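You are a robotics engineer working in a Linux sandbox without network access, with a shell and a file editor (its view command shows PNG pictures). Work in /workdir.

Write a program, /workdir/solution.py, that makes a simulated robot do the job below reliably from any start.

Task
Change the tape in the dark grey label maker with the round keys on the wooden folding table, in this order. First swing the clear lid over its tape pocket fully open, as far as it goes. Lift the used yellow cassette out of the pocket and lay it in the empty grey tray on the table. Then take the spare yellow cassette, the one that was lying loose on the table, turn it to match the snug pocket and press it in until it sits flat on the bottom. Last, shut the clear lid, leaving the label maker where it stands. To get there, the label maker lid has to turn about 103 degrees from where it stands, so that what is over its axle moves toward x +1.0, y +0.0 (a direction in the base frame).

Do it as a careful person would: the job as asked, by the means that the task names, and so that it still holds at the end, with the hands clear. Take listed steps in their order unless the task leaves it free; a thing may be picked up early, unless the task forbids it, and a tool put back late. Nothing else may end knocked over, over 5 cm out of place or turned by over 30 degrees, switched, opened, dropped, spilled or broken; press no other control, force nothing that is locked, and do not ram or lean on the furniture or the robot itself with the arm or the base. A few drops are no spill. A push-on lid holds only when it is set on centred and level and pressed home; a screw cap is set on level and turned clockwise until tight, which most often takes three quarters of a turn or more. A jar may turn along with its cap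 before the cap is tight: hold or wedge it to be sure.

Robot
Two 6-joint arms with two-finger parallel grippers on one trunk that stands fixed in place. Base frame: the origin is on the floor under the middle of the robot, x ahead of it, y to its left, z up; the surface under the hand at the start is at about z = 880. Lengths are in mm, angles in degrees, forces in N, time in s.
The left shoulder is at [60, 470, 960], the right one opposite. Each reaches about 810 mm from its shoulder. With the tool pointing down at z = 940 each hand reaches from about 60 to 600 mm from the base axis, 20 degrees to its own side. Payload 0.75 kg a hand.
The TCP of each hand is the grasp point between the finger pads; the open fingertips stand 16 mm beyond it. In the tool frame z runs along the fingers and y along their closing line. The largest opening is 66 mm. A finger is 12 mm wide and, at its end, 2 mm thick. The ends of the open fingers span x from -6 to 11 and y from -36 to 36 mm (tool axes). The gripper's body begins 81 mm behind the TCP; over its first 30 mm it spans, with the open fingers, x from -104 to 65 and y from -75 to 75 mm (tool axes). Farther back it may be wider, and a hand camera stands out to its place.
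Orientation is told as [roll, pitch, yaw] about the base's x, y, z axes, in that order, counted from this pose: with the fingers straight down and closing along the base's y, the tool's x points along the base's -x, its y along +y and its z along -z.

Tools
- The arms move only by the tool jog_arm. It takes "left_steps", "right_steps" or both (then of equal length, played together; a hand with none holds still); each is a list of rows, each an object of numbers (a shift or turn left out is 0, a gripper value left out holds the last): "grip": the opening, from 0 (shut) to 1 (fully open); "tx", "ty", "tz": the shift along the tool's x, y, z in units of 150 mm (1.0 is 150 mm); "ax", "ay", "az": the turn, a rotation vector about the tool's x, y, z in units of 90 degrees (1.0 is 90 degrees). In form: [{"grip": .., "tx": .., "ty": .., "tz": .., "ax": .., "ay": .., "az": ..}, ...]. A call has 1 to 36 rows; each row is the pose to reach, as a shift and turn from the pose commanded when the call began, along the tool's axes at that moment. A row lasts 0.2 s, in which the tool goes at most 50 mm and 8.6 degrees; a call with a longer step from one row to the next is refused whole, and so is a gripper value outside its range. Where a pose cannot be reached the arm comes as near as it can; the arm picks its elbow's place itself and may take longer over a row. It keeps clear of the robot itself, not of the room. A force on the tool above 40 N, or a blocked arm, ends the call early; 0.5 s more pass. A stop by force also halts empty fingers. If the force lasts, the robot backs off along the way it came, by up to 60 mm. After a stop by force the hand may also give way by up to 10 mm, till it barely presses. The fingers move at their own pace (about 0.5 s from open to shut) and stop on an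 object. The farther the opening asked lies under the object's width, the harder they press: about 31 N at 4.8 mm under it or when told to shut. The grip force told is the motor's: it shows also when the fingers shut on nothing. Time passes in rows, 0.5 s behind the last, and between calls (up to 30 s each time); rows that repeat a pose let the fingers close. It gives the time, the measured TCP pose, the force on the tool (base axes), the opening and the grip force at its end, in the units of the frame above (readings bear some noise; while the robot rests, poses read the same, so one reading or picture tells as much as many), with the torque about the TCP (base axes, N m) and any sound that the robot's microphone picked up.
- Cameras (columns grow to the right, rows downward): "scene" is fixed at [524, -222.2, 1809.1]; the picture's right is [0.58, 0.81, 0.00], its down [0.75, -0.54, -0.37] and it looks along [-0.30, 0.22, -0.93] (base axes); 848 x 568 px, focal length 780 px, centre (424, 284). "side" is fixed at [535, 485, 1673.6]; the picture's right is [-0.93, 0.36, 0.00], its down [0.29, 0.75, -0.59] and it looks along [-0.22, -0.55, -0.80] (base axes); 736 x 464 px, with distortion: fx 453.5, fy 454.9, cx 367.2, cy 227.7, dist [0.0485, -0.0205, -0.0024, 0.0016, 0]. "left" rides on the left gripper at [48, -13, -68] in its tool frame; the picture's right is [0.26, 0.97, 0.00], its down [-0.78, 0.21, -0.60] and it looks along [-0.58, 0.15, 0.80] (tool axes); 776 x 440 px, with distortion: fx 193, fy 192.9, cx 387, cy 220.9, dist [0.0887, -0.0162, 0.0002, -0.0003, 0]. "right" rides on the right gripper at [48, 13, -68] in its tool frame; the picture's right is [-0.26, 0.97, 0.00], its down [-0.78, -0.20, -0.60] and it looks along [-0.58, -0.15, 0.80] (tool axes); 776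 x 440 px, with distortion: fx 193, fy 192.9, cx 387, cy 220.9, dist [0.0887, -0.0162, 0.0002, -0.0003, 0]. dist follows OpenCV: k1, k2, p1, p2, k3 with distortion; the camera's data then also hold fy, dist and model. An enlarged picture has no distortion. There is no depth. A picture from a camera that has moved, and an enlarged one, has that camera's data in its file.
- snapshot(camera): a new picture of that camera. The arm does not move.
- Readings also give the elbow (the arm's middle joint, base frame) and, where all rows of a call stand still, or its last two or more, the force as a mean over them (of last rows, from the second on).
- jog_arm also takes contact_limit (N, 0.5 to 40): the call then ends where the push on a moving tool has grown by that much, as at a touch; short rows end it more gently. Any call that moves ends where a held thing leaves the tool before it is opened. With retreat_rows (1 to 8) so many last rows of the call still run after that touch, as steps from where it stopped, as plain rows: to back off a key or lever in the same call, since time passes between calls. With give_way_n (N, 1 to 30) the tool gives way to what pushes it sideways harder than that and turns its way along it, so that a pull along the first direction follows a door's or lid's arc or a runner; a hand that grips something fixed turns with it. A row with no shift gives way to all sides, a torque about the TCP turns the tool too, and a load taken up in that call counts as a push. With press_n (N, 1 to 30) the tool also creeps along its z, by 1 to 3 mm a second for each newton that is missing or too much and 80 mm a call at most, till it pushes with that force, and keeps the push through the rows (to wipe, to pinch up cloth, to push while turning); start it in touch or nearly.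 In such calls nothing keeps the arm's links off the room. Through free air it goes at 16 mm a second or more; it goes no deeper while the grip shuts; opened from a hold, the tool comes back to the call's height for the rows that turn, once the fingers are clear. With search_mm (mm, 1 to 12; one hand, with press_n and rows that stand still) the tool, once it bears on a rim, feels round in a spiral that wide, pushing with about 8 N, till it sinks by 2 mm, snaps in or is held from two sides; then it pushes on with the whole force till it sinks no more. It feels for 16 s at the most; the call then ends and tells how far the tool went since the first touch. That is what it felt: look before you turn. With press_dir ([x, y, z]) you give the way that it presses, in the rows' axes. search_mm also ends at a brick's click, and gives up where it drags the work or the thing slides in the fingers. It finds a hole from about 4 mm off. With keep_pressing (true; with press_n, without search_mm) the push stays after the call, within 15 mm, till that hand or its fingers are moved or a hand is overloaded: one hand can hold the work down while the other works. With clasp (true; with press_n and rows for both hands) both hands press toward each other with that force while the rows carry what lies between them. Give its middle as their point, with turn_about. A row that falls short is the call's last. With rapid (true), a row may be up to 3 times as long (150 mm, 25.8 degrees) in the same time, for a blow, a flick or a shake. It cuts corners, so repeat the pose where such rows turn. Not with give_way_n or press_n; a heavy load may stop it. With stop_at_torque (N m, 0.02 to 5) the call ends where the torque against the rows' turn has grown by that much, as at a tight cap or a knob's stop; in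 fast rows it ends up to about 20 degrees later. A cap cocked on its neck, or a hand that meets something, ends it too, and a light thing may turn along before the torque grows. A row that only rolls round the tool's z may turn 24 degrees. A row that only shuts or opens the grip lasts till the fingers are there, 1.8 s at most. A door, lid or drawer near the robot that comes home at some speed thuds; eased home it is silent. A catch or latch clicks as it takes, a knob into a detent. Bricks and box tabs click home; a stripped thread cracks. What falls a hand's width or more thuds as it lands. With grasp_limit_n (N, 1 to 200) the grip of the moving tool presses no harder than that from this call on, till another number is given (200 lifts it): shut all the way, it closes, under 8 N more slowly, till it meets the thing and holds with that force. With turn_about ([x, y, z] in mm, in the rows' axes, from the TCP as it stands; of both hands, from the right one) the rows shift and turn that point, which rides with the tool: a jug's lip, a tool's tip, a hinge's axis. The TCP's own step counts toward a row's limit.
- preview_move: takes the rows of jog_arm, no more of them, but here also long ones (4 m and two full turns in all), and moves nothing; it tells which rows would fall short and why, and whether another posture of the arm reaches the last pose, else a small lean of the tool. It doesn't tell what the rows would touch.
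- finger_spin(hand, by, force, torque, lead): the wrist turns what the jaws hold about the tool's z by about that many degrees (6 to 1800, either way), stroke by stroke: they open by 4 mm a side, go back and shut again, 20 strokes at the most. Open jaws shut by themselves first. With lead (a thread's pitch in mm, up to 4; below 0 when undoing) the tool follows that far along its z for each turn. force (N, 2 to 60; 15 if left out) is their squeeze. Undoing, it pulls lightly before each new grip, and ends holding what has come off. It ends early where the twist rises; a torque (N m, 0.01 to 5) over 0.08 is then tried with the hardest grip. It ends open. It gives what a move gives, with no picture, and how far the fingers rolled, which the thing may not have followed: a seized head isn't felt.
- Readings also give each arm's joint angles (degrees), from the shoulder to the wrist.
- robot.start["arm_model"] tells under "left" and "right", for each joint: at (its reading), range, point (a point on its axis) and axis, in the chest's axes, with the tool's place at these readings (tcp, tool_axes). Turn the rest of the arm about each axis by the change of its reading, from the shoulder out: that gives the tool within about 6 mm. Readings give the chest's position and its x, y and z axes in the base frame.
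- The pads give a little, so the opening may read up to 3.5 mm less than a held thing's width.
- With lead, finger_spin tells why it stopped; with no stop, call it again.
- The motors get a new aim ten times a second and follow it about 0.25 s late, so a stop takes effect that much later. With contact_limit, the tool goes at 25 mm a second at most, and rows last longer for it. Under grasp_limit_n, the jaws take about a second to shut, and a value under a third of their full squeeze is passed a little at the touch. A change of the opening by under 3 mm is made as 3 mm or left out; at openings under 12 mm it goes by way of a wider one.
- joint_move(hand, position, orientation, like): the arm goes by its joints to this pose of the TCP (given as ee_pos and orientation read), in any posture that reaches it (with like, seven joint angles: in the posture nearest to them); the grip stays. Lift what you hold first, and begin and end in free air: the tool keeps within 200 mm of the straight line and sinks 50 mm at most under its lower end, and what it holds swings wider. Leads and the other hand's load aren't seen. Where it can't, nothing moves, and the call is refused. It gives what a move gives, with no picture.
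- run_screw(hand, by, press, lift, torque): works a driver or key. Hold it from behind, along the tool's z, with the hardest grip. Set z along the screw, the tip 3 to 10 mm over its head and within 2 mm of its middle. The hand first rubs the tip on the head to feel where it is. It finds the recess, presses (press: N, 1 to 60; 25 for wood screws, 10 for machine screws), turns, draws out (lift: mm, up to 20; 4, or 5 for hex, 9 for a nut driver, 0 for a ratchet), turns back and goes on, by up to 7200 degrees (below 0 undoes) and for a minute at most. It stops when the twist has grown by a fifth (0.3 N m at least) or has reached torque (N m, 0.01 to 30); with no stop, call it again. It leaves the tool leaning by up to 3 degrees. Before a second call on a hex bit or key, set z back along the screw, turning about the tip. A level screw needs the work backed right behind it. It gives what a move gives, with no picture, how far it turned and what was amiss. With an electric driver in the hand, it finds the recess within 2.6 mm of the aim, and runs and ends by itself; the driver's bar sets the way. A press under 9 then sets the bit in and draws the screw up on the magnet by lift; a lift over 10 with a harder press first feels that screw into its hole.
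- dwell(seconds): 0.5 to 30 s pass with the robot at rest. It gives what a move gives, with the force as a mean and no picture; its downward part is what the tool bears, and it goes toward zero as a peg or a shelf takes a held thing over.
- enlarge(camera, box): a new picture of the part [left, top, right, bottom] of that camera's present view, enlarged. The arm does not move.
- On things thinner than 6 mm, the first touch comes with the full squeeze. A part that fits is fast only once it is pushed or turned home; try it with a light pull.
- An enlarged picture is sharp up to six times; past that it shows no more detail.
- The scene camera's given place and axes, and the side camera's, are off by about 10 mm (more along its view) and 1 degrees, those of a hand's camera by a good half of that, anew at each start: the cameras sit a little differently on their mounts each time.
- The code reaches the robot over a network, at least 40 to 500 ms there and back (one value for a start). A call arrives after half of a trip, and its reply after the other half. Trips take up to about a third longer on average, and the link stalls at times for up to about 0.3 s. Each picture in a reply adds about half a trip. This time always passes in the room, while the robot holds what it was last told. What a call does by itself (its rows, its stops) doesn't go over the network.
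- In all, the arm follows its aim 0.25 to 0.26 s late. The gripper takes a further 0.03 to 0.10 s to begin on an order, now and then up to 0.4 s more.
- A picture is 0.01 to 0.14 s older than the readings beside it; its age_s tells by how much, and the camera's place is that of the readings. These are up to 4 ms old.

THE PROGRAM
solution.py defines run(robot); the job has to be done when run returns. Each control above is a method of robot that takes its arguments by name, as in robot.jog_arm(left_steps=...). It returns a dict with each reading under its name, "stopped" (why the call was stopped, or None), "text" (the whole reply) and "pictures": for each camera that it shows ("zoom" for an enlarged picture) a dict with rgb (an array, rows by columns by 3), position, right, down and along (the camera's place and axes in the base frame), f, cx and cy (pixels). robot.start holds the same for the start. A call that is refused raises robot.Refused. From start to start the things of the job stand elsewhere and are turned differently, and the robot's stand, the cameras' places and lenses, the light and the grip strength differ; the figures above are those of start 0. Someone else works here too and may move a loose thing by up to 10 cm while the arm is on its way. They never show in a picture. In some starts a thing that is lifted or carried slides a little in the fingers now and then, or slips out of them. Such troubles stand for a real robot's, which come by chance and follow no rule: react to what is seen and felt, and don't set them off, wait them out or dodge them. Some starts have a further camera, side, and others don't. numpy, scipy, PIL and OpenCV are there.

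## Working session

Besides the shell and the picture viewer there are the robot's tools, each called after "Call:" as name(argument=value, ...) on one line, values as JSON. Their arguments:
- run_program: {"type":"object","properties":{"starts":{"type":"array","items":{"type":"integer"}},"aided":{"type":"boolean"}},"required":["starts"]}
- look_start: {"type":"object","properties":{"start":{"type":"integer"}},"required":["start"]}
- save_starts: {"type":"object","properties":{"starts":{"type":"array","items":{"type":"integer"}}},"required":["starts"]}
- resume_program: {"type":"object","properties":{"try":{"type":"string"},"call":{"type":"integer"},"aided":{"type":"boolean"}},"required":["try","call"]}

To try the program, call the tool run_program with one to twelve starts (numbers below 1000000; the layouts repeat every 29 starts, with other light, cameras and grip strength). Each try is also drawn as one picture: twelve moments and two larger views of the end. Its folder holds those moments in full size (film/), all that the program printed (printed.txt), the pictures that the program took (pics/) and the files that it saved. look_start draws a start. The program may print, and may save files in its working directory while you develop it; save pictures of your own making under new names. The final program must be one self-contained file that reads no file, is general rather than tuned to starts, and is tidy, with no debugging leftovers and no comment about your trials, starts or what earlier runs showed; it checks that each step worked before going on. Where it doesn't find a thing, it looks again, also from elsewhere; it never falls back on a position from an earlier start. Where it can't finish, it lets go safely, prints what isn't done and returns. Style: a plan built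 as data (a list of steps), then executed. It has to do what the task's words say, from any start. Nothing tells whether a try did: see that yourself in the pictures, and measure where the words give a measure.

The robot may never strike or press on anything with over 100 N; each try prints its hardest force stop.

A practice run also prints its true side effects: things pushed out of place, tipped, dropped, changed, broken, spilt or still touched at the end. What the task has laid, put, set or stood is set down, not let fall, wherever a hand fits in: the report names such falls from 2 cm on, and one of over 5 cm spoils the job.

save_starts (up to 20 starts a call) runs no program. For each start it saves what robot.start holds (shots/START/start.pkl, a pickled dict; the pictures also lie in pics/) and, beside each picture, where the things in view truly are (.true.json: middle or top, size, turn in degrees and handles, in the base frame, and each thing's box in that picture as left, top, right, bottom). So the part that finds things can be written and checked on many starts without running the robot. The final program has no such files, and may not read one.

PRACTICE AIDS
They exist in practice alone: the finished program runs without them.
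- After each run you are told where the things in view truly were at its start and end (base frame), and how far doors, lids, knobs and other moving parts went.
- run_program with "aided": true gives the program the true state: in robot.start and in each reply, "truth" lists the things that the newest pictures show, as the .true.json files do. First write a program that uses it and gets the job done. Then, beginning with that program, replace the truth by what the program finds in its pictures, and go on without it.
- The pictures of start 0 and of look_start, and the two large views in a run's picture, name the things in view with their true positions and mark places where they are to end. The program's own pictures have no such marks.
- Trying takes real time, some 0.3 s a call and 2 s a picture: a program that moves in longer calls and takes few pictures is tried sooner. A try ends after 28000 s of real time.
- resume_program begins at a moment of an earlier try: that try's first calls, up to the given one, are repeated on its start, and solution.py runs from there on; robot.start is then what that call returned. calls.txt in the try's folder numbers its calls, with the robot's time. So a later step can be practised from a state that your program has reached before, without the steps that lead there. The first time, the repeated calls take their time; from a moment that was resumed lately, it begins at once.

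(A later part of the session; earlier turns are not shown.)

```bash
cd /workdir/dev && cat p1.py
```

```text
"""Change the tape cassette of a label maker.

Lengths are in mm and angles in degrees; poses are 4x4 frames in the base frame.
Outlines of simple shape models are fitted to the pictures. One Gaussian belief ties
the things, the camera mounts and the arms' joint offsets together, so that each look
from a hand tells where its fingertips truly are.
"""
import itertools
from collections import namedtuple

import cv2
import numpy as np
from scipy.spatial.transform import Rotation

inv, norm = np.linalg.inv, np.linalg.norm


class Failed(Exception):
    """A step could not be done."""


# ---------------------------------------------------------------- geometry

def vec(*numbers):
    return np.array(numbers, float)


def pose(shift=(0, 0, 0), turn=(0, 0, 0)):
    frame = np.eye(4)
    frame[:3, :3] = cv2.Rodrigues(np.radians(np.array(turn, float)))[0]
    frame[:3, 3] = shift
    return frame


def pose_from_axes(origin, axes):
    return pose(origin, Rotation.from_matrix(np.transpose(axes)).as_rotvec(degrees=True))


def turn_of(frame):
    return Rotation.from_matrix(frame[:3, :3]).as_rotvec(degrees=True)


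def yaw_of(frame):
    return np.degrees(np.arctan2(-frame[0, 1], frame[1, 1]))


def tilt_of(frame):
    return np.degrees(np.arccos(min(abs(frame[2, 2]), 1.0)))


def wrapped(angle, period=360):
    return (angle + period / 2) % period - period / 2


def place(frame, points):
    return np.asarray(points, float) @ frame[:3, :3].T + frame[:3, 3]


def yawed(angle):
    return pose(turn=(0, 0, angle))


def box(xs, ys, zs):
    return np.array(list(itertools.product(xs, ys, zs)), float)


def ring(x, y, radius, z):
    angles = np.radians(np.arange(0, 360, 15))
    return np.c_[x + radius * np.cos(angles), y + radius * np.sin(angles), np.full(24, z)]


def rounded_box(xs, ys, zs, radius, edge):
    """Corners of a box whose upright edges have the radius and whose rims the edge."""
    points = []
    for (x, sx), (y, sy), (z, sz) in itertools.product(*(zip(r, (-1, 1)) for r in (xs, ys, zs))):
        for up, round_ in np.radians(list(itertools.product((0, 30, 60, 90), range(0, 91, 18)))):
            out = radius - edge + edge * np.cos(up)
            points.append((x + sx * (out * np.cos(round_) - radius),
                           y + sy * (out * np.sin(round_) - radius),
                           z + sz * edge * (np.sin(up) - 1)))
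    return np.array(points)


# ---------------------------------------------------------------- belief

class Belief:
    """One Gaussian over named groups of numbers."""

    def __init__(self):
        self.slots, self.mean, self.cov = {}, np.zeros(0), np.zeros((0, 0))

    def __getitem__(self, name):
        return self.mean[self.slots[name]]

    def restart(self, name, value, spread):
        if name not in self.slots:
            self.slots[name] = len(self.mean) + np.arange(len(spread))
            self.mean, self.cov = (np.pad(a, (0, len(spread))) for a in (self.mean, self.cov))
        slot = self.slots[name]
        self.mean[slot] = value
        self.cov[slot, :] = self.cov[:, slot] = 0
        self.loosen(name, spread)

    def loosen(self, name, spread):
        slot = self.slots[name]
        self.cov[slot, slot] += np.square(spread)

    def fit(self, names, errors, prior):
        """Move the named groups to make errors() small; return their covariance."""
        slot = np.concatenate([self.slots[name] for name in names])
        weight = inv(self.cov[np.ix_(slot, slot)])
        for _ in range(3):
            error, slopes = errors(), []
            for i in slot:
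                self.mean[i] += 0.01
                slopes.append((errors() - error) / 0.01)
                self.mean[i] -= 0.01
            slopes = np.array(slopes)
            trusted = slopes / (1 + error ** 2) / max(1, len(error) / 40)
            cov = inv(weight + trusted @ slopes.T)
            self.mean[slot] -= cov @ (trusted @ error + weight @ (self.mean - prior)[slot])
        return cov

    def surprise(self, names, prior):
        """How many standard deviations the named groups lie from the prior."""
        slot = np.concatenate([self.slots[name] for name in names])
        change = (self.mean - prior)[slot]
        return np.sqrt(change @ np.linalg.solve(self.cov[np.ix_(slot, slot)], change))

    def accept(self, names, cov, prior):
        """Pass a fit on to all that is tied to the named groups."""
        slot = np.concatenate([self.slots[name] for name in names])
        before = self.cov[np.ix_(slot, slot)]
        gain = self.cov[:, slot] @ inv(before)
        self.mean = prior + gain @ (self.mean - prior)[slot]
        self.cov = self.cov + gain @ (cov - before) @ gain.T
        self.cov = (self.cov + self.cov.T) / 2


# ---------------------------------------------------------------- pictures

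def chroma(rgb, more, less):
    return 255 * (rgb[..., more] - rgb[..., less]) / (rgb[..., more] + rgb[..., less] + 30)


SHADES = {  # about 1 more inside a part of that shade than just outside it, or over
    "bright": lambda rgb: rgb.mean(-1) / 25,
    "dark": lambda rgb: -rgb.mean(-1) / 12,
    "red": lambda rgb: (rgb[..., 0] - rgb[..., 2]) / 25,
    "green": lambda rgb: (rgb[..., 1] - rgb[..., 2]) / 12,
    "grey": lambda rgb: chroma(rgb, 2, 0) / 20,
    "yellow": lambda rgb: chroma(rgb, 1, 2) / 25,
}

Part = namedtuple("Part", "shade corners")
Edges = namedtuple("Edges", "points pixels normals found")


def border(flat, corners, gap):
    """Points along the convex hull of flat, taken from corners, and their outward normals."""
    first = cv2.convexHull(np.float32(flat), returnPoints=False).ravel()
    second = np.roll(first, -1)
    ends = np.r_[0, np.cumsum(norm(corners[second] - corners[first], axis=1))]
    along = np.arange(gap / 2, ends[-1], gap)
    side = np.searchsorted(ends, along) - 1
    share = ((along - ends[side]) / (ends[side + 1] - ends[side]))[:, None]
    first, second = first[side], second[side]
    normals = (flat[second] - flat[first])[:, ::-1] * (1, -1)
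    return (corners[first] * (1 - share) + corners[second] * share,
            normals / norm(normals, axis=1, keepdims=True))


def in_front(corners, depth=5):
    """The corners of that part of a convex body which lies before the camera."""
    front, back = corners[corners[:, 2] >= depth], corners[corners[:, 2] < depth, None]
    cuts = front + (back - front) * (front[:, 2:] - depth) / (front[:, 2:] - back[..., 2:])
    return np.vstack([front, cuts.reshape(-1, 3)])


class View:
    """An enlarged picture. Its methods take points and frames in the camera's axes."""

    def __init__(self, camera, picture):
        self.camera = camera
        self.rgb = picture["rgb"].astype(np.float32)
        self.told = pose_from_axes(picture["position"], [picture[k] for k in ("right", "down", "along")])
        self.focal, self.centre = picture["f"], vec(picture["cx"], picture["cy"])

    def project(self, points):
        return points[..., :2] / np.maximum(points[..., 2:], 1.0) * self.focal + self.centre

    def sample(self, pixels):
        pixels = np.clip(pixels, -9, 9999).astype(np.float32)
        return cv2.remap(self.rgb, pixels[..., 0], pixels[..., 1], cv2.INTER_LINEAR,
                         borderValue=(np.nan,) * 3)

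    def cover(self, corners):
        """Blank out a convex body that hides what lies behind it."""
        if corners[:, 2].max() < 6:
            return
        hull = cv2.convexHull(np.int32(self.project(in_front(corners))))
        mask = cv2.fillConvexPoly(np.zeros(self.rgb.shape[:2], np.uint8), hull, 1)
        self.rgb[cv2.dilate(mask, np.ones((5, 5), np.uint8)) > 0] = np.nan

    def edges(self, parts, frame, reach, gap):
        """For each visible point of the parts' outlines, the best edge within reach."""
        out = [(np.zeros((0, 3)), np.zeros((0, 2)), np.zeros((0, 2)), np.zeros(0, bool))]
        for shade, corners in parts:
            seen = in_front(place(frame, corners))
            if len(seen) < 4 or np.ptp(seen, axis=0).max() < gap:
                continue
            points, normals = border(self.project(seen), seen, gap)
            pixels = self.project(points)
            strides = normals * np.maximum(reach * self.focal / points[:, 2:], 5)
            steps = np.linspace(-1, 1, 41)
            profile = SHADES[shade](self.sample(pixels[:, None] + steps[:, None] * strides[:, None]))
            half = max(2, round(30 / np.median(norm(strides, axis=1))))
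            fall = np.nan_to_num(profile[:, :-2 * half] - profile[:, 2 * half:], nan=-99)
            steps = steps[half:-half]
            best = np.argmax(fall * (1 - 0.4 * (steps / steps[-1]) ** 2), axis=1)
            peak = fall[np.arange(len(best)), best]
            weights = np.clip(fall - peak[:, None] / 2, 1e-9, None)
            weights *= abs(np.arange(len(steps)) - best[:, None]) <= 2 * half
            pixels = pixels + (weights @ steps / weights.sum(1))[:, None] * strides
            found = (peak > 1) & (best > 0) & (best < len(steps) - 1)
            visible = ~np.isnan(profile[:, 16:25]).any(1)
            out.append([a[visible] for a in (place(inv(frame), points), pixels, normals, found)])
        return Edges(*map(np.concatenate, zip(*out)))

    def misses(self, edges, frame):
        """How far each outline point lies from its edge, in mm."""
        seen = place(frame, edges.points)
        return ((self.project(seen) - edges.pixels) * edges.normals).sum(1) * seen[:, 2] / self.focal

    def search(self, eye, parts, frame, radius, yaws, cell=3):
        """Slide and turn a frame over a level plane; return its best places, best first.

        Here eye, the camera's pose, and frame are in the base frame.
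        """
        corners = place(frame, np.vstack([part.corners for part in parts]))
        origin = vec(*frame[:2, 3], corners[:, 2].max())
        near = round(radius / cell)
        rim = int(norm(corners - origin, axis=1).max() * 1.5 / cell) + 4
        grid = np.arange(-near - rim, near + rim + 1) * cell
        ground = origin + np.stack(np.meshgrid(grid, grid, [0], indexing="ij"), -1)[:, :, 0]
        rgb = cv2.GaussianBlur(self.sample(self.project(place(inv(eye), ground))), (3, 3), 0.6)
        maps = {part.shade: SHADES[part.shade](rgb) for part in parts}

        def window(shade, point):
            i, j = np.clip(np.round(point / cell).astype(int), -rim, rim) + rim
            return maps[shade][i:i + 2 * near + 1, j:j + 2 * near + 1]

        def flat(points):
            rays = points - eye[:3, 3]
            return (eye[:3, 3] + rays * (origin[2] - eye[2, 3]) / rays[:, 2:] - origin)[:, :2]

        scores = np.zeros((len(yaws), 2 * near + 1, 2 * near + 1), np.float32)
        for score, yaw in zip(scores, yaws):
            for shade, corners in parts:
                corners = place(frame @ yawed(yaw), corners)
                points, normals = border(flat(corners), corners, np.ptp(corners, axis=0).max() / 7)
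                for point, normal in zip(flat(points), normals):
                    step = window(shade, point - 5 * normal) - window(shade, point + 5 * normal)
                    score += np.fmin(np.fmax(step, 0), 1.5) / (1.5 * len(points) * len(parts))
        places = []
        while len(places) < 6 and scores.max() > 0.3:
            k, i, j = np.unravel_index(scores.argmax(), scores.shape)
            places.append(pose(vec(i - near, j - near, 0) * cell) @ frame @ yawed(yaws[k]))
            scores[:, max(i - 8, 0):i + 9, max(j - 8, 0):j + 9] = 0
        return places


# ---------------------------------------------------------------- arms

JOINTS = [0, 1, 3, 4, 5, 6]
TIP = vec(3.65, 0, 16)
FULL_OPENING = 66.0
FULL_STRETCH = 600
FINGERS_DOWN = pose(turn=(0, 180, 0))
HAND = np.vstack([
    box((-20, 20), np.linspace(-75, 75, 7), (-81,)),
    box((42, 60), np.linspace(-24, 24, 3), (-62,)), box((65,), np.linspace(-24, 24, 3), (-81, -111)),
    box((-60, -82, -104), np.linspace(-21, 21, 3), (-81, -125))])
STIFFNESS = vec(43, 265, 227, 78, 37, 10)  # N m a radian
# How far each joint rests from its command after turning backward, and forward.
SLACK = np.array([(0.15, 1.9, 0.85, 0.15, 0.35, 0.25), (-0.15, 0.2, -0.3, -0.15, -0.15, -0.25)])


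def aim(tip, heading=0, lean=0, spin=0):
    """The tool pose with the fingertips at tip, leaning so that they point along the heading."""
    return (pose(tip) @ yawed(heading) @ pose(turn=(0, -lean, 0)) @ yawed(spin)
            @ FINGERS_DOWN @ pose(-TIP))


def raised(frame, height):
    return pose((0, 0, height)) @ frame


def turned(tool, angle):
    """The tool pose turned about the upright line through the fingertips."""
    tip = place(tool, TIP)
    return pose(tip) @ yawed(angle) @ pose(-tip) @ tool


def fingers(width, back=-24):
    """The corners of both fingers in the tool frame, from their ends back to that z."""
    end = box((-1.34, 8.65), (0, 1.65), (16,))
    root = box((-15.56, 16.61), (3.86, 19.43), (-24,))
    finger = np.vstack([end, end + (root - end) * (16 - back) / 40]) + (0, width / 2, 0)
    return [finger * (1, side, 1) for side in (-1, 1)]


def between(start, end, share):
    """A tool pose on the way from start to end, the fingertips on a straight line."""
    frame = start @ pose(turn=share * turn_of(inv(start) @ end))
    tip = place(start, TIP) * (1 - share) + place(end, TIP) * share
    return pose(tip - place(frame, TIP)) @ frame


class Arm:
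    """One arm. Poses are true ones; its moves allow for joint offsets, sag and friction."""

    def __init__(self, robot, hand, belief):
        self.robot, self.hand, self.belief = robot, hand, belief
        model = robot.start["arm_model"][hand]
        chest = pose_from_axes(robot.start["chest position"], robot.start["chest axes"])
        self.zero, self.limits, pivots, axes = (
            np.array(model[key], float)[JOINTS] for key in ("at", "range", "point", "axis"))
        self.pivots = place(chest, pivots)
        self.axes = axes @ chest[:3, :3].T / norm(axes, axis=1, keepdims=True)
        self.tool = chest @ pose_from_axes(model["tcp"], model["tool_axes"])
        self.shoulder, self.wrist = self.pivots[1], place(inv(self.tool), self.pivots[4])
        self.side = np.sign(self.shoulder[1])
        belief.restart(hand, 0, (1, 1.5, 2, 3, 2.5, 2.5))
        self.slack, self.drift = SLACK.copy(), np.zeros(6)
        self.opening, self.pushing, self.bearing, self.heard = FULL_OPENING, None, None, ""
        self.read(robot.start)
        self.command = self.forward(self.joints)

    def links(self, joints):
        frames = [np.eye(4)]
        for pivot, axis, angle in zip(self.pivots, self.axes, joints - self.zero):
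            step = pose(turn=axis * angle)
            step[:3, 3] = pivot - step[:3, :3] @ pivot
            frames.append(frames[-1] @ step)
        return np.array(frames)

    def forward(self, joints):
        return self.links(joints)[-1] @ self.tool

    def slopes(self, joints):
        """The tool pose, and the fingertips' shift and turn for a radian of each joint."""
        links = self.links(joints)
        frame = links[-1] @ self.tool
        axes = np.einsum("nij,nj->ni", links[:-1, :3, :3], self.axes)
        pivots = np.einsum("nij,nj->ni", links[:-1, :3, :3], self.pivots) + links[:-1, :3, 3]
        return frame, np.cross(axes, place(frame, TIP) - pivots), axes

    def inverse(self, goal, joints=None):
        """The joint angles for a tool pose, or None where the arm cannot take it."""
        if joints is None:
            x, y, _ = place(goal, self.wrist) - self.shoulder
            waist = -self.side * np.degrees(np.arctan2(y, x))
            joints = vec(waist, 20, 55, 0, 80, wrapped(waist + self.side * yaw_of(goal)))
            joints = self.solve(goal, joints)
            joints = None if joints is None else wrapped(joints)
        else:
            joints = self.solve(goal, joints)
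        return joints if joints is not None and self.leeway(joints) > 0 else None

    def solve(self, goal, joints):
        for _ in range(25):
            frame, shifts, turns = self.slopes(joints)
            error = np.r_[place(goal, TIP) - place(frame, TIP), np.radians(turn_of(goal @ inv(frame))) * 200]
            if norm(error) < 0.02:
                return joints
            slopes = np.c_[shifts, turns * 200]
            step = np.degrees(np.linalg.solve(slopes @ slopes.T + 4 * np.eye(6), slopes @ error))
            joints = joints + step / max(1, abs(step).max() / 25)
        return None

    def reach(self, goal, joints=None):
        joints = self.inverse(goal, joints)
        if joints is None:
            raise Failed(f"the {self.hand} arm cannot reach the place")
        return joints

    def leeway(self, joints):
        return min((joints - self.limits[:, 0]).min(), (self.limits[:, 1] - joints).min())

    def stretch(self, frame):
        return norm(place(frame, self.wrist) - self.shoulder)

    def drawn_in(self, frame, way):
        home = (self.shoulder - frame[:3, 3]) * (1, 1, 0)
        return pose(home / norm(home) * way) @ frame

    def above(self, frame, height):
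        """A pose over the given one: straight up for 30 mm, then also back and toward the shoulder."""
        way = max(height - 30, 0)
        return self.drawn_in(pose((*(-0.8 * way * frame[:2, 2]), height)) @ frame, 0.35 * way)

    def leaning(self, frame, heading, lean, spin):
        """The tool pose for the fingertips at the frame, leaning more where they would not reach."""
        poses = [frame @ aim((0, 0, 0), heading, lean + more, spin) for more in range(13)]
        return next((tool for tool in poses if self.stretch(tool) < FULL_STRETCH - 14), poses[-1])

    def read(self, reply):
        position, angles, joints, self.width = (
            reply[f"{self.hand}_{key}"] for key in ("ee_pos", "orientation", "joint angles", "width"))
        turn = Rotation.from_euler("xyz", angles, degrees=True).as_rotvec(degrees=True)
        self.joints = np.array(joints, float)[JOINTS]
        self.told(pose(position, turn) @ FINGERS_DOWN)
        self.heard += reply.get("heard") or ""

    def told(self, frame):
        """Take the joint angles from a reading of the tool's pose, which is the finer one."""
        joints = self.solve(frame, self.joints)
        self.joints = self.joints if joints is None else joints

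    @property
    def posture(self):
        return self.joints + self.belief[self.hand]

    @property
    def now(self):
        return self.forward(self.posture)

    @property
    def tip(self):
        return place(self.now, TIP)

    def miss(self, goal):
        return self.tip - place(goal, TIP)

    def lag(self, joints):
        """How far the joints will rest from their command, going the way they drift."""
        backward, forward = self.slack.copy()
        backward[1] += (norm((place(self.forward(joints), self.wrist) - self.shoulder)[:2]) - 350) / 160
        return forward + (backward - forward) * (1 - self.drift) / 2

    def send(self, frames, **options):
        for first in range(0, len(frames), 36):
            batch, rows = frames[first:first + 36], []
            for frame in batch:
                step = inv(self.command) @ frame
                numbers = np.r_[step[:3, 3] / 150, turn_of(step) / 90, self.opening / FULL_OPENING]
                rows.append(dict(zip(("tx", "ty", "tz", "ax", "ay", "az", "grip"), numbers.tolist())))
            reply = self.robot.jog_arm(**{f"{self.hand}_steps": rows}, **options)
            self.read(reply)
            if reply["stopped"]:
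                self.command, self.pushing, self.bearing = self.forward(self.joints), None, None
                raise Failed(f"the {self.hand} arm was stopped: {reply['stopped']}")
            self.command = batch[-1]

    def play(self, postures, free):
        """Go through true joint angles, one a row. In free air the miss refines the slack."""
        frames, last = [], self.command
        before = self.joints if self.pushing is None else self.pushing
        for joints in np.array(postures) - self.belief[self.hand]:
            self.drift = np.clip(self.drift + (joints - before) / 0.08, -1, 1)
            frame = self.forward(joints - self.lag(joints))
            change = inv(last) @ frame
            count = int(max(norm(change[:3, 3]) / 45, norm(turn_of(change)) / 8)) + 1
            frames += [between(last, frame, (i + 1) / count) for i in range(count)]
            last, before = frame, joints
        self.send(frames + frames[-1:])
        self.pushing = None if free else before
        if free:
            learnt = self.slack + 0.6 * np.outer((-1, 1), self.drift).clip(0) * (self.joints - before)
            self.slack = np.clip(learnt, SLACK - 1.2, SLACK + 1.2)

    def move(self, *goals, pace=12, free=True):
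        """Go along straight lines through the goals, pace mm a row; free if it ends in the air."""
        joints = self.posture if self.pushing is None else self.pushing + self.belief[self.hand]
        postures, start = [], self.forward(joints)
        for goal in goals:
            length = max(norm(place(goal, TIP) - place(start, TIP)), 3 * norm(turn_of(inv(start) @ goal)))
            count = int(length / pace) + 1
            for i in range(count):
                joints = self.reach(between(start, goal, (i + 1) / count), joints)
                postures.append(joints)
            start = goal
        for last in (False, False, True):
            try:
                return self.play(postures, free)
            except Failed as stop:
                # Near full stretch the joints' friction alone can read as the force limit.
                if last or "force" not in str(stop) or self.stretch(self.now) < 565:
                    raise
                postures = postures[np.argmin(norm(postures - self.posture, axis=1)):]

    def settle(self, goal, within=1.3):
        """Go to a pose in free air and work off what is left of the error."""
        for _ in range(5):
            if norm(self.miss(goal)) > within:
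                self.move(goal, pace=7)

    def sink(self, goal):
        """Go down to a pose as far as what is in the way lets the hand; return how high it stays."""
        beyond = 0
        for _ in range(4):
            self.move(raised(goal, -beyond), pace=5, free=False)
            height = self.miss(goal)[2]
            beyond += min(height, 6)
            if height < 2.2:
                break
        return height

    def press(self, force):
        """Bear down with the fingertips, at a slant so that the joints' give does not drag them."""
        shifts = self.slopes(self.posture)[1]
        way = -(shifts[:, 2] / STIFFNESS) @ shifts * (0.6, 0.6, 1)
        self.bearing = way / norm(way)
        self.send([self.command] * 12, press_n=force, press_dir=(self.bearing @ self.command[:3, :3]).tolist())

    def lift_off(self):
        """End a press, which has taken the command down by an unknown way."""
        if self.bearing is None:
            return
        level = self.tip[2]
        for _ in range(7):
            before = self.joints
            self.send([pose(-self.bearing * way) @ self.command for way in (7, 14, 20, 20)])
            if self.tip[2] > level + 8:
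                break
        self.drift = np.clip((self.joints - before) / 0.08, -1, 1)
        self.command, self.pushing, self.bearing = self.forward(self.joints - self.lag(self.joints)), None, None

    def grip(self, opening, force=25):
        self.opening = opening
        self.send([self.command] * 3, grasp_limit_n=force)

    def swing_to(self, goal):
        """Go to a pose by the joints; both ends have to be well above the table."""
        joints = self.reach(goal) - self.belief[self.hand]
        command = self.forward(joints)
        angles = Rotation.from_matrix((command @ FINGERS_DOWN)[:3, :3]).as_euler("xyz", degrees=True)
        reply = self.robot.joint_move(hand=self.hand, position=command[:3, 3].tolist(),
                                      orientation=angles.tolist(), like=np.insert(joints, 2, 0).tolist())
        self.read(reply)
        self.command, self.pushing = self.forward(self.joints) if reply["stopped"] else command, None
        if reply["stopped"]:
            raise Failed(f"the {self.hand} arm was stopped: {reply['stopped']}")
```

```bash
cd /workdir/dev && cat p2.py
```

```text
# ---------------------------------------------------------------- the things

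def key(x, y, radius):
    return np.vstack([ring(x, y, radius, 40), ring(x, y, radius, 44.5), ring(x, y, radius - 1.5, 46)])


def rod(start, end, radius):
    along = vec(*end) - start
    across = np.linalg.svd(along[None])[2][1:]
    circle = ring(0, 0, radius, 0)[:, :2] @ across
    return np.vstack([circle + start, circle + end])


# The label maker's frame lies under the middle of its pocket, with x from the keys to the hinge.
MAKER = [
    Part("bright", box((-75.9, -53.8), (-40.1, 40.1), (40.5,))),
    *(Part("bright", key(-103, y, 11.6)) for y in (-40, 0, 40)),
    Part("red", key(-138, 35, 10.5)),
    Part("green", key(-138, -35, 10.5)),
    Part("dark", box((-32, 32), (-60, 60), (40.2,))),
    Part("grey", rounded_box((-159.1, -40), (-69.2, 69.2), (0, 40), 11.5, 3)),
    Part("grey", box((-39, 39.4), (-67.4, 67.4), (4, 40.2))),
]
POCKET = pose((0, 0, 16))
HINGE = vec(42, 0, 45)
WIDE_OPEN = 105
HANDLE = vec(-70, 0, 20)  # in the lid's frame, which lies on the hinge
LID = [Part("grey", rod((-70, -20, 20), (-70, 20, 20), 4)),
       *(Part("grey", rod((-70, y, 3), (-70, y, 14), 4)) for y in (-27, 27))]
CASSETTE_SIZE = vec(44, 60, 18)
CASSETTE = [Part("yellow", rounded_box((-22, 22), (-30, 30), (0, 18), 4, 3.8))]
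SOLE = box(np.linspace(-22, 22, 7), np.linspace(-30, 30, 9), (0,))
TRAY = [Part("grey", rounded_box((-60, 60), (-90, 90), (0, 30), 7, 1))]
TRAY_FLOOR = 4
SHAPES = {"maker": MAKER, "lid": LID, "tray": TRAY, "used": CASSETTE, "spare": CASSETTE}

# Blocks that stand on the table: x from, x to, y from, y to, height.
BLOCKS = {
    "maker": [(-159, -32, -69, 69, 40), (-149, -91, -52, 52, 46), (-130, -73, -150, -69, 10),
              (-32, 32, -60, 60, 16), (-32, 40, -68, -60, 40), (-32, 40, 60, 68, 40),
              (32, 46, -68, 68, 45), (46, 86, -71, 71, 132)],
    "tray": [(-60, 60, -90, 90, TRAY_FLOOR), (-60, -56, -90, 90, 30), (56, 60, -90, 90, 30),
             (-60, 60, -90, -86, 30), (-60, 60, 86, 90, 30)],
}

# Spreads of a frame's shift and turn.
FIXED = 0.01
LYING = vec(30, 30, 0.3, 0.2, 0.2, 20)
TUMBLED = vec(30, 30, 25, 15, 15, 20)
HELD = vec(4, 0.7, 3, 1, 6, 1)
REACHES = (12, 8, 5, 3, 2, 1.5)


class World:
    """Frames of the arms, cameras and things, each riding on a parent, and looks at them."""

    def __init__(self, robot):
        self.robot, self.belief, self.nodes = robot, Belief(), {}
        self.arms = {hand: Arm(robot, hand, self.belief) for hand in ("left", "right")}
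        self.lenses = robot.start["pictures"]
        self.fixed_cameras = [camera for camera in ("scene", "side") if camera in self.lenses]
        self.put("table", None, pose((0, 0, 880)), vec(FIXED, FIXED, 5, FIXED, FIXED, FIXED))
        for camera, picture in self.lenses.items():
            if camera in self.arms:
                self.put(f"{camera} camera", camera, View(camera, picture).told, (6, 6, 6, 0.6, 0.6, 0.6))
            else:
                self.put(f"{camera} camera", None, View(camera, picture).told, (9, 9, 18, 1, 1, 1))

    def put(self, name, parent, frame, spread):
        self.nodes[name] = parent, inv(self.frame(parent)) @ frame
        self.belief.restart(name, 0, spread)

    def frame(self, name):
        if name is None:
            return np.eye(4)
        if name in self.arms:
            return self.arms[name].now
        parent, rest = self.nodes[name]
        return self.frame(parent) @ rest @ pose(*self.belief[name].reshape(2, 3))

    def relative(self, name, to):
        return inv(self.frame(to)) @ self.frame(name)

    def chain(self, name):
        if name is None:
            return []
        return [name] + ([] if name in self.arms else self.chain(self.nodes[name][0]))

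    @property
    def level(self):
        return self.frame("table")[2, 3]

    def headroom(self, points, margin=3):
        """How high points lie over the table or the block under them."""
        top = np.zeros(points.shape[:-1])
        for name in BLOCKS.keys() & self.nodes.keys():
            x, y, _ = np.moveaxis(place(inv(self.frame(name)), points), -1, 0)
            for x0, x1, y0, y1, height in BLOCKS[name]:
                over = (x > x0 - margin) & (x < x1 + margin) & (y > y0 - margin) & (y < y1 + margin)
                top = np.maximum(top, over * height)
        return points[..., 2] - self.level - top

    def held(self):
        return {name: self.arms[parent] for name, (parent, _) in self.nodes.items()
                if parent in self.arms and name in SHAPES}

    def picture(self, camera, points, subject=None):
        """An enlarged picture that holds the points as far as it can, with the hands blanked."""
        lens, eye = self.lenses[camera], f"{camera} camera"
        size = vec(*lens["rgb"].shape[1::-1])
        seen = place(inv(self.frame(eye)), points)
        rays = seen[:, :2] / np.maximum(seen[:, 2:], norm(seen[:, :2], axis=1, keepdims=True) / 1.6)
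        k1, k2 = lens.get("dist", (0, 0))[:2]
        square = (rays ** 2).sum(1, keepdims=True)
        pixels = rays * (1 + k1 * square + k2 * square ** 2) * lens["f"] + (lens["cx"], lens["cy"])
        pixels = np.clip(pixels, 0, size)
        half = np.clip(np.ptp(pixels, axis=0) / 2, size / 10, size / 2)
        middle = np.clip((pixels.min(0) + pixels.max(0)) / 2, half, size - half)
        reply = self.robot.enlarge(camera=camera, box=[int(n) for n in (*(middle - half), *(middle + half))])
        view = View(camera, reply["pictures"]["zoom"])
        if camera in self.arms:
            self.arms[camera].told(view.told @ inv(self.nodes[eye][1]))
        covers = [(name, CASSETTE[0].corners) for name in self.held()]
        for hand, arm in self.arms.items():
            bodies = fingers(arm.width, -50) if hand == camera else fingers(arm.width, -81) + [HAND]
            covers += [(hand, corners) for corners in bodies]
        for name, corners in covers:
            if name != subject:
                view.cover(place(self.relative(name, eye), corners))
        return view

    def unhidden(self, eye, points):
        rays = self.frame(eye)[:3, 3] - points
        rays /= norm(rays, axis=1, keepdims=True)
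        return (self.headroom(points + np.arange(8, 45, 4)[:, None, None] * rays, margin=1) > -1).all(0)

    def align(self, view, name, parts, names, prior, reaches, gap):
        """Fit a thing's outlines to a view: the share that agrees, the mean and its covariance."""
        belief, eye = self.belief, f"{view.camera} camera"
        for reach in reaches:
            edges = view.edges(parts, self.relative(name, eye), reach, gap)
            visible = np.ones(len(edges.found), bool)
            if parts is CASSETTE:
                visible = self.unhidden(eye, place(self.frame(name), edges.points))
            found = Edges(*(values[edges.found & visible] for values in edges))
            if len(found.points) < 20:
                return 0, None, None
            cov = belief.fit(names, lambda: view.misses(found, self.relative(name, eye)) * 5 / reach, prior)
        seen = self.relative(name, eye)
        agreeing = abs(view.misses(found, seen)) < max(0.7, 1.2 * norm(seen[:3, 3]) / view.focal)
        return agreeing.sum() / visible.sum() * (belief.surprise(names, prior) < 8), belief.mean, cov

    def observe(self, view, name, parts, guesses=(), least=0.45, reaches=REACHES, gap=2.0):
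        """Fit a thing from its place and from other guesses; keep the best fit if it is good."""
        belief = self.belief
        names = sorted(set(self.chain(f"{view.camera} camera") + self.chain(name)))
        prior, fits = belief.mean, []
        for guess in (None, *guesses):
            belief.mean = prior.copy()
            if guess is not None:
                parent, rest = self.nodes[name]
                change = inv(self.frame(parent) @ rest) @ guess
                belief.mean[belief.slots[name]] = np.r_[change[:3, 3], turn_of(change)]
            fits.append(self.align(view, name, parts, names, prior, reaches, gap))
            if fits[-1][0] > 0.7:
                break
        share, belief.mean, cov = max(fits, key=lambda fit: fit[0])
        if share < least:
            belief.mean = prior
            return False
        belief.accept(names, cov, prior)
        return True

    def look(self, camera, name, spreads=(LYING / 20, LYING), radius=45, least=0.45):
        """Measure a thing again near its place, allowing it ever wider spreads."""
        parts, frame = SHAPES[name], self.frame(name)
        corners = place(frame, np.vstack([part.corners for part in parts]))
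        margin = vec(radius, radius, 10) / 2 + 10
        view = self.picture(camera, box(*zip(corners.min(0) - margin, corners.max(0) + margin)), name)
        if camera in self.arms and camera not in self.chain(name):
            self.belief.loosen(camera, np.full(6, 0.4))
        guesses = view.search(self.frame(f"{camera} camera"), parts, frame, radius, (-8, 0, 8), 2) if radius else ()
        cov = self.belief.cov.copy()
        for spread in spreads:
            self.belief.loosen(name, spread)
            if self.observe(view, name, parts, guesses, max(least, 0.7 * (parts is TRAY))):
                return True
        self.belief.cov = cov
        return False

    def landed(self, camera, frame):
        """Where a cassette that seems to lie on the table meets the first thing along the line of sight."""
        ray = self.frame(f"{camera} camera")[:3, 3] - frame[:3, 3]
        for height in range(46, 0, -2):
            there = pose(ray / ray[2] * height) @ frame
            if -3 < self.headroom(place(there, SOLE), -4).min() < 0.5:
                return there
        return frame

    def find(self, camera, name):
        """Search all of the table within the arms' reach for a thing, or the part round its last place."""
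        middle, radius, parts = vec(420, 0, self.level), 520, SHAPES[name]
        view = self.picture(camera, middle + box((-250, 300), (-radius, radius), (0,)))
        yaws = np.arange(-60, 61, 6) if parts is MAKER else np.arange(-90, 90, 6)
        twins = [self.frame(other) for other in self.nodes if other != name and SHAPES.get(other) is parts]
        guesses = [guess for guess in view.search(self.frame(f"{camera} camera"), parts, pose(middle), radius, yaws)
                   if min(norm(guess[:3, 3] - arm.shoulder) for arm in self.arms.values()) < 760
                   and all(norm((guess - twin)[:2, 3]) > 30 for twin in twins)]
        last = self.frame(name) if name in self.nodes else None
        if last is not None:
            guesses = [guess for guess in guesses if norm((guess - last)[:2, 3]) < 220]
        for spread, guess in itertools.product((LYING, TUMBLED) if parts is CASSETTE else (LYING,), guesses):
            self.put(name, "table", self.landed(camera, guess) if parts is CASSETTE else guess, spread)
            if self.look(camera, name, (FIXED,), 0, 0.62 if parts is CASSETTE else 0.5):
                return True
        if last is None:
            self.nodes.pop(name, None)
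        else:
            self.put(name, "table", last, LYING)
        return False

    def calibrate(self, arm):
        """Find how a hand's camera sits, from the outlines of the hand's own fingers."""
        seen = 0
        for opening in (30, FULL_OPENING):
            arm.grip(opening)
            view = self.picture(arm.hand, place(arm.now, box((-25, 25), (-45, 45), (-15, 30))), arm.hand)
            parts = [Part("dark", corners) for corners in fingers(arm.width)]
            seen += self.observe(view, arm.hand, parts, (), 0.5, (14, 12, 10, 8, 6, 4, 3, 2, 1.5, 1), 0.7)
        return seen == 2

    def lid_angle(self, camera):
        """How far the lid is open, by its handle, or None where the handle does not show."""
        if not self.look(camera, "maker"):
            return None
        view = self.picture(camera, place(self.frame("maker"), box((-50, 100), (-60, 60), (40, 130))))

        def support(angle):
            seen = self.relative("maker", f"{camera} camera") @ pose(HINGE, (0, angle, 0))
            edges = view.edges(LID, seen, 3, 1.5)
            hits = edges.found * np.exp(-view.misses(edges, seen) ** 2)
            return (hits.sum() - norm(hits @ edges.normals)) / max(len(hits), 40)

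        angle = max(np.arange(-2, WIDE_OPEN + 4, 0.5), key=support)
        return angle if support(angle) > 0.25 else None

    def is_bare(self, view, frame):
        """Whether a cassette at the frame would have plain table under and around it."""
        def tint(points):
            rgb = view.sample(view.project(place(inv(self.frame(f"{view.camera} camera")), points))[None])[0]
            return np.c_[chroma(rgb, 0, 1), chroma(rgb, 1, 2)]

        around = place(self.frame("maker"), box(np.arange(-190, 100, 10), (-200, -170, 100, 120), (0,)))
        spot = tint(place(frame, box(np.arange(-26, 27, 4), np.arange(-48, 49, 4), (0,))))
        odd = norm(spot - np.nanmedian(tint(around), axis=0), axis=1) > 16
        return np.isnan(spot).mean() < 0.5 and odd.mean() < 0.05
```

```bash
cd /workdir/dev && cat p3.py
```

```text
# ---------------------------------------------------------------- ways to carry a cassette

GRIP_HEIGHT = 7.5
CARRY_HEIGHT = 42
CLEARANCE = 11
SWING_HEIGHT = 120
RESTS = [pose((x, y, 0)) @ yawed(yaw) for x, y, yaw in (
    (-195, 0, 0), (-195, -50, 0), (-195, 50, 0), (0, -140, 0), (0, -140, 90), (-120, 135, 0), (-120, 135, 90))]

Grasp = namedtuple("Grasp", "tool heading width")
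GRASPS = [Grasp(aim((0, 0, GRIP_HEIGHT), heading, lean, spin), heading, CASSETTE_SIZE[1 - heading // 90 % 2])
          for heading in (0, 90, 180, 270) for lean in (12, 22, 27, 31, 35, 38) for spin in (0, 180)]
Transfer = namedtuple("Transfer", "cost arm grasp site target")


class Planner:
    """Chooses the arm, the grasp and, where needed, a resting place on the way."""

    def __init__(self, world):
        self.world, self.arms, self.blocked = world, list(world.arms.values()), []

    def strain(self, arm, grasp, frame):
        """The cost and the joint angles of holding a cassette at the frame, or None."""
        tool = frame @ grasp.tool
        stretch = max(arm.stretch(tool), arm.stretch(raised(tool, 30)))
        jaws = np.vstack([f for back in range(8, -50, -8) for f in fingers(grasp.width + 8, back)])
        hand = place(tool, HAND)
        room = self.world.headroom(hand).min()
        if stretch > FULL_STRETCH or room < 3 or self.world.headroom(place(tool, jaws)).min() < 1:
            return None
        joints = arm.inverse(tool)
        if joints is None or arm.leeway(joints) < 10 or arm.inverse(arm.above(tool, SWING_HEIGHT), joints) is None:
            return None
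        shortfalls = vec((stretch - 545) / 18, (14 - room) / 4, (46 + self.world.level - hand[:, 2].min()) / 6,
                         (25 - arm.leeway(joints)) / 8, (place(tool, arm.wrist) - frame[:3, 3])[0] / 50,
                         (40 - joints[4]) / 12)
        return np.square(shortfalls.clip(0)).sum(), joints

    def handiest(self, frame):
        """The arm and the grasp that get at a cassette with the least strain."""
        options = [(strain[0], arm, grasp) for arm, grasp in itertools.product(self.arms, GRASPS)
                   if (strain := self.strain(arm, grasp, frame))]
        if not options:
            raise Failed("no hand can get at the cassette")
        return min(options, key=lambda option: option[0])[1:]

    def way(self, arm, hold, start, end, joints):
        """Tool poses that take a cassette from over one pose to over another, level and low."""
        start, end = (arm.above(tool, max(CARRY_HEIGHT + GRIP_HEIGHT + self.world.level - place(tool, TIP)[2], 0))
                      for tool in (start, end))
        change = arm.reach(end) - joints
        rough = arm.side * (change[5] - change[0])
        turn = rough + wrapped(yaw_of(end) - yaw_of(start) - rough)
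        unturned = turned(end, -turn)
        poses = [turned(between(start, unturned, share), turn * share) for share in np.linspace(0, 1, 13)]
        load = np.vstack([HAND, place(hold, SOLE)])
        lacks = [CLEARANCE - self.world.headroom(place(tool, load), 12).min() for tool in poses]
        poses = [raised(tool, max(0, *lacks[max(i - 1, 0):i + 2])) for i, tool in enumerate(poses)]
        for tool in poses:
            joints = arm.reach(tool, joints)
            if max(lacks) > 35 or arm.leeway(joints) < 6:
                raise Failed("the way is blocked")
        return poses

    def best(self, source, site, targets):
        """The easiest transfer from the source to one of the targets on the site, or None."""
        options = []
        for arm, grasp in itertools.product(self.arms, GRASPS):
            first = self.strain(arm, grasp, source)
            for target in targets if first else ():
                last = self.strain(arm, grasp, self.world.frame(site) @ target)
                if last:
                    cost = first[0] + last[0] + abs(last[1] - first[1]).sum() / 150
                    cost += (norm(target[:2, 3]) / 20) ** 2 if site == "tray" else 0
                    cost += 8 * sum(grasp.heading == other.heading for other in self.blocked)
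                    options.append((Transfer(cost, arm, grasp, site, target), first[1]))
        for transfer, joints in sorted(options, key=lambda option: option[0].cost):
            ends = (frame @ transfer.grasp.tool for frame in (source, self.world.frame(site) @ transfer.target))
            try:
                self.way(transfer.arm, inv(transfer.grasp.tool), *ends, joints)
            except Failed:
                continue
            return transfer
        return None

    def first_leg(self, source, site, targets, rests):
        """The next transfer: straight to a target, or else to the best of the resting places."""
        direct = self.best(source, site, targets)
        legs = [(direct.cost, direct)] if direct else []
        if not direct or direct.cost > 10:
            for rest in rests():
                there = self.best(source, "maker", [rest, rest @ yawed(180)])
                onward = there and self.best(self.world.frame("maker") @ rest, site, targets)
                if onward:
                    legs.append((10 + there.cost + onward.cost, there))
        if not legs:
            raise Failed("no hand can take the cassette there")
        return min(legs, key=lambda leg: leg[0])[1]


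# ---------------------------------------------------------------- the job

IN_POCKET = [POCKET, POCKET @ yawed(180)]
IN_TRAY = [pose((0, y, TRAY_FLOOR)) @ yawed(yaw) for y in (0, -25, 25) for yaw in range(0, 360, 30)]
LID_TOP = 47.6


class Job:
    def __init__(self, robot):
        self.world = World(robot)
        self.planner = Planner(self.world)
        self.arms = list(self.world.arms.values())
        self.parked, self.calibrated, self.dropped = set(), set(), set()
        self.way_back = None
        self.seated = self.latched = False

    # -- getting about and looking

    def approach(self, arm, goal, opening):
        self.parked.discard(arm)
        if arm.opening != opening:
            arm.grip(opening)
        arm.swing_to(arm.drawn_in(goal, max(arm.stretch(goal) - FULL_STRETCH + 20, 0) * 1.3))

    def park(self, arm):
        if arm in self.parked:
            return
        arm.lift_off()
        if arm.pushing is not None:
            arm.move(raised(arm.now, 12))
        low = self.world.level + SWING_HEIGHT + 15 - arm.tip[2]
        if low > 10:
            arm.move(arm.above(arm.now, min(low, 30)), arm.above(arm.now, low), pace=16)
        arm.swing_to(aim((170, arm.side * 270, self.world.level + 210), lean=15))
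        self.parked.add(arm)

    def park_all(self):
        for arm in self.arms:
            self.park(arm)

    def viewpoints(self):
        """Cameras to look with, one after the other: the fixed ones, then the hands over the table."""
        self.park_all()
        yield from self.world.fixed_cameras
        for arm in self.arms:
            for y in (120, 330):
                self.approach(arm, aim((330, arm.side * y, self.world.level + 200), lean=5), FULL_OPENING)
                yield arm.hand
            self.park(arm)

    def locate(self, name):
        """Measure where a thing is now; search for it if it is not where it was."""
        for camera in self.viewpoints():
            known = name in self.world.nodes and name not in self.dropped
            if known and self.world.look(camera, name) or self.world.find(camera, name):
                self.dropped.discard(name)
                return
        raise Failed(f"the {name} is not to be seen")

    def see(self, arm, name, *more, **options):
        if not self.world.look(arm.hand, name, *more, **options):
            raise Failed(f"the {arm.hand} hand does not see the {name} where it was")

    def near_and_far(self):
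        maker = self.world.frame("maker")[:3, 3]
        return sorted(self.arms, key=lambda arm: norm(arm.shoulder - maker) - 20 * arm.side)

    def survey(self):
        self.park_all()
        for arm in self.arms:
            for lean in (15, 30, 5):
                if arm not in self.calibrated:
                    arm.swing_to(aim((170 + 3 * abs(lean - 15), arm.side * 270, self.world.level + 210), lean=lean))
                    if self.world.calibrate(arm):
                        self.calibrated.add(arm)
        self.locate("maker")
        self.world.put("used", "maker", self.world.frame("maker") @ POCKET, LYING / 5)
        self.locate("tray")
        self.locate("spare")

    def surveyed(self):
        return len(self.calibrated) == 2 and {"maker", "tray", "spare"} <= self.world.nodes.keys()

    # -- the lid

    def lid_angle(self):
        for camera in self.world.fixed_cameras:
            angle = self.world.lid_angle(camera)
            if angle is not None:
                return angle
        return None

    def at_lid(self, arm, angle, point, lean=45):
        """The pose with the fingertips at a point of the lid's frame, the hand off to its own side."""
        tip = place(pose(HINGE, (0, angle, 0)), vec(*point) * (1, arm.side, 1))
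        return arm.leaning(self.world.frame("maker") @ pose(tip, (0, -8, 0)), -90 * arm.side, lean, 180)

    def hold_down(self, arm, force):
        def touch():
            display = self.world.frame("maker") @ pose((-64, 20 * arm.side, 40.5))
            return arm.leaning(display, -55 * arm.side, 40, 90 * arm.side)

        self.approach(arm, arm.above(touch(), 100), 0)
        self.see(arm, "maker")
        arm.move(raised(touch(), 25))
        self.see(arm, "maker")
        arm.settle(raised(touch(), 4), within=2)
        arm.press(force)

    def pull_handle(self, arm, start, end):
        def grip(angle):
            return self.at_lid(arm, angle, HANDLE) @ pose((0, 0, 7))

        self.approach(arm, raised(grip(start), 60) @ pose((0, 0, -50)), 32)
        self.see(arm, "maker")
        arm.move(grip(start) @ pose((0, 0, -35)))
        self.see(arm, "maker")
        arm.settle(grip(start))
        arm.grip(0)
        try:
            if not 4 < arm.width < 12:
                raise Failed("the fingers missed the lid's handle")
            level = arm.tip[2]
            for pull in range(9, 64, 9):
                arm.move(raised(grip(start), pull), pace=4, free=False)
                if arm.tip[2] > level + 5:
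                    break
            sweep = np.arange(end, start, -4)[::-1]
            sweep = sweep[np.argmin([norm(arm.miss(grip(angle))) for angle in sweep]):]
            for part in np.array_split(sweep, 4):
                arm.move(*map(grip, part), pace=4, free=False)
            if arm.width < 4 or norm(arm.miss(grip(end))) > 15:
                raise Failed("the lid did not follow its handle")
        finally:
            arm.move(arm.now, free=False)
            arm.grip(18)
            arm.move(arm.now @ pose((0, 0, -30)))
        arm.move(pose((0, 75 * arm.side, 5)) @ arm.now)
        arm.grip(0)

    def open_lid(self, attempt):
        self.locate("maker")
        angle = (self.lid_angle() or 0) if attempt else 0
        arm, holder = self.near_and_far()
        self.hold_down(holder, 18 + 4 * attempt)
        if angle < 45:
            self.pull_handle(arm, max(angle, 0), 58)
            angle = 58
        else:
            self.approach(arm, raised(self.at_lid(arm, angle, (-75, 100, -25)), 40), 0)
            self.see(arm, "maker")
        arm.move(self.at_lid(arm, angle, (-75, 95, -25)), self.at_lid(arm, angle, (-75, 50, -25)))
        sweep = np.linspace(min(angle, WIDE_OPEN - 5), WIDE_OPEN + 1 + 3 * attempt, 6)
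        arm.move(*(self.at_lid(arm, a, (-75, 50, -5)) for a in sweep), pace=5, free=False)
        arm.move(self.at_lid(arm, WIDE_OPEN, (-75, 50, -25)), self.at_lid(arm, WIDE_OPEN, (-75, 105, -25)))
        self.park(arm)
        self.park(holder)

    def lid_is_open(self):
        return (self.lid_angle() or 0) > WIDE_OPEN - 2.6

    def shut_lid(self, attempt):
        self.locate("maker")
        angle = min(self.lid_angle() or 0, WIDE_OPEN)
        arm = self.near_and_far()[0]
        self.approach(arm, raised(self.at_lid(arm, angle, (-75, 105, 25), 50), 40), 0)
        self.see(arm, "maker")
        arm.move(self.at_lid(arm, angle, (-75, 100, 25), 50), self.at_lid(arm, angle, (-75, 50, 25), 50))
        arm.heard = ""
        sweep = np.linspace(angle, 5, 11)
        arm.move(*(self.at_lid(arm, a, (-73, 48, 5), min(30 + a / 3, 50)) for a in sweep), pace=6, free=False)
        self.see(arm, "maker")
        touch = self.at_lid(arm, 0, (-73, 48, LID_TOP - HINGE[2]), 30)
        for force in (8, 15, 21, 27):
            arm.press(force)
            if "click" in arm.heard:
                break
        self.latched = "click" in arm.heard or abs(arm.miss(touch)[2]) < 2
        self.park(arm)

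    def lid_is_shut(self):
        return self.latched and (self.lid_angle() or 0) < 10

    # -- the cassettes

    def rests(self):
        maker = self.world.frame("maker")
        view = self.world.picture("scene", place(maker, box((-240, 110), (-210, 200), (0,))))
        for part in MAKER[-2:]:
            view.cover(place(self.world.relative("maker", "scene camera"), part.corners))
        return [rest for rest in RESTS if self.world.is_bare(view, maker @ rest)]

    def pick(self, name, arm, grasp):
        world = self.world
        planned = world.frame(name)
        self.approach(arm, arm.above(planned @ grasp.tool, SWING_HEIGHT), min(grasp.width + 16, FULL_OPENING))
        for height in (None, 32):
            if height:
                arm.move(arm.above(world.frame(name) @ grasp.tool, height))
            if world.nodes[name][0] == "maker":
                self.see(arm, "maker")
            self.see(arm, name, (LYING / 20, LYING, TUMBLED / 3))
            if not self.planner.strain(arm, grasp, world.frame(name)):
                raise Failed(f"the {name} cassette does not lie as it did")
        tool = world.frame(name) @ grasp.tool
        arm.settle(raised(tool, 16), within=1.2)
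        if arm.sink(tool) > 5:
            self.planner.blocked.append(grasp)
            raise Failed(f"the fingers did not get down beside the {name} cassette")
        arm.grip(0)
        if abs(arm.width + 1 - grasp.width) > 4:
            arm.grip(FULL_OPENING)
            raise Failed(f"the fingers missed the {name} cassette")
        self.way_back = Transfer(0, arm, grasp, "table", world.relative(name, "table"))
        world.put(name, arm.hand, arm.now @ inv(grasp.tool), HELD)
        arm.move(raised(tool, 32), pace=8)
        self.check_hold(name, arm, grasp)

    def check_hold(self, name, arm, grasp):
        if arm.width < grasp.width - 8:
            raise Failed(f"the {name} cassette slipped out of the fingers")
        self.world.look(arm.hand, name, (HELD / 2, HELD * 2), radius=0)

    def carry(self, name, transfer):
        world, (_, arm, grasp, site, target) = self.world, transfer

        def goal():
            return world.frame(site) @ target @ inv(world.relative(name, arm.hand))

        def travel():
            arm.move(*self.planner.way(arm, world.relative(name, arm.hand), arm.now, goal(), arm.posture), pace=14)

        travel()
        if site in SHAPES and not world.look(arm.hand, site):
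            if not any(world.find(camera, site) for camera in (*world.fixed_cameras, arm.hand)):
                raise Failed(f"the {site} is not to be seen")
            travel()
            self.see(arm, site)
        self.check_hold(name, arm, grasp)
        arm.settle(raised(goal(), 28), within=2)
        self.check_hold(name, arm, grasp)
        end = goal()
        if arm.sink(raised(end, -2.5)) > 7:
            raise Failed(f"the {name} cassette did not get down to its place")
        arm.grip(min(grasp.width + 16, FULL_OPENING))
        world.put(name, site, world.frame(site) @ target, LYING / 10)
        arm.move(raised(end, 30), pace=7)

    def bring(self, name, site, targets):
        """Take a cassette to one of the targets on a site, by way of a resting place if need be."""
        for _ in range(3):
            self.locate(site)
            self.locate(name)
            transfer = self.planner.first_leg(self.world.frame(name), site, targets, self.rests)
            self.pick(name, transfer.arm, transfer.grasp)
            self.carry(name, transfer)
            self.planner.blocked.clear()
            if any(transfer.target is target for target in targets):
                return

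    def lies_in(self, name, site, half, floor):
        frame = self.world.relative(name, site)
        corners = place(frame, CASSETTE[0].corners)
        return (abs(corners[:, :2]) < half).all() and abs(frame[2, 3] - floor) < 3 and tilt_of(frame) < 5

    def remove_used(self, attempt):
        self.bring("used", "tray", IN_TRAY)

    def used_is_in_tray(self):
        self.locate("tray")
        self.locate("used")
        return self.lies_in("used", "tray", (58, 88), TRAY_FLOOR)

    def insert_spare(self, attempt):
        self.bring("spare", "maker", IN_POCKET)

    def spare_is_in_pocket(self):
        self.locate("maker")
        self.locate("spare")
        return self.lies_in("spare", "maker", (34, 62), POCKET[2, 3])

    def seat_spare(self, attempt):
        world = self.world
        arm, grasp = self.planner.handiest(world.frame("maker") @ POCKET)

        def touch():
            top = place(world.relative("spare", "maker"), (0, 0, CASSETTE_SIZE[2] + 2))
            return world.frame("maker") @ pose(top - (0, 0, GRIP_HEIGHT)) @ grasp.tool

        self.approach(arm, arm.above(touch(), SWING_HEIGHT), 0)
        self.see(arm, "maker")
        arm.move(raised(touch(), 30))
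        self.see(arm, "maker")
        arm.settle(raised(touch(), 4), within=2)
        arm.press(8 + 7 * attempt)
        arm.lift_off()
        arm.move(arm.above(touch(), 50))
        self.see(arm, "maker")
        self.see(arm, "spare", (TUMBLED / 8,))
        self.seated = self.lies_in("spare", "maker", (34, 62), POCKET[2, 3])
        self.park(arm)

    def spare_is_seated(self):
        return self.seated

    # -- when a step goes wrong

    def let_go(self):
        """Put back what a hand still holds, or else set it down, and take both hands clear."""
        world = self.world
        for name, arm in world.held().items():
            arm.grip(0)
            if arm.width > CASSETTE_SIZE[0] - 8:
                try:
                    self.carry(name, self.way_back)
                    continue
                except Failed as trouble:
                    print(f"putting the {name} cassette back: {trouble}")
            if arm.width > CASSETTE_SIZE[0] - 8:
                drop = world.headroom(place(world.frame(name), SOLE), 0).min()
                arm.sink(raised(arm.now, -drop - 2.5))
                arm.grip(FULL_OPENING)
            world.put(name, "table", world.frame(name), LYING)
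            self.dropped.add(name)
        self.park_all()


Step = namedtuple("Step", "words do check tries")
PLAN = [
    Step("find the label maker, the tray and the spare cassette", lambda job, _: job.survey(), Job.surveyed, 2),
    Step("swing the lid fully open", Job.open_lid, Job.lid_is_open, 3),
    Step("lay the used cassette in the tray", Job.remove_used, Job.used_is_in_tray, 5),
    Step("put the spare cassette in the pocket", Job.insert_spare, Job.spare_is_in_pocket, 5),
    Step("press the spare cassette flat", Job.seat_spare, Job.spare_is_seated, 3),
    Step("shut the lid", Job.shut_lid, Job.lid_is_shut, 3),
]


def carry_out(robot, job, step):
    for attempt in range(step.tries):
        try:
            step.do(job, attempt)
            if step.check(job):
                return True
            print(f"{step.words}: the check says that it is not done")
        except (Failed, robot.Refused) as trouble:
            print(f"{step.words}: {trouble}")
        try:
            job.let_go()
        except (Failed, robot.Refused) as trouble:
            print(f"letting go: {trouble}")
    return False


def run(robot):
    job = Job(robot)
    for number, step in enumerate(PLAN):
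        if not carry_out(robot, job, step):
            print("Not done:", "; ".join(rest.words for rest in PLAN[number:]))
            return
    print("The tape is changed and the lid is shut.")
```

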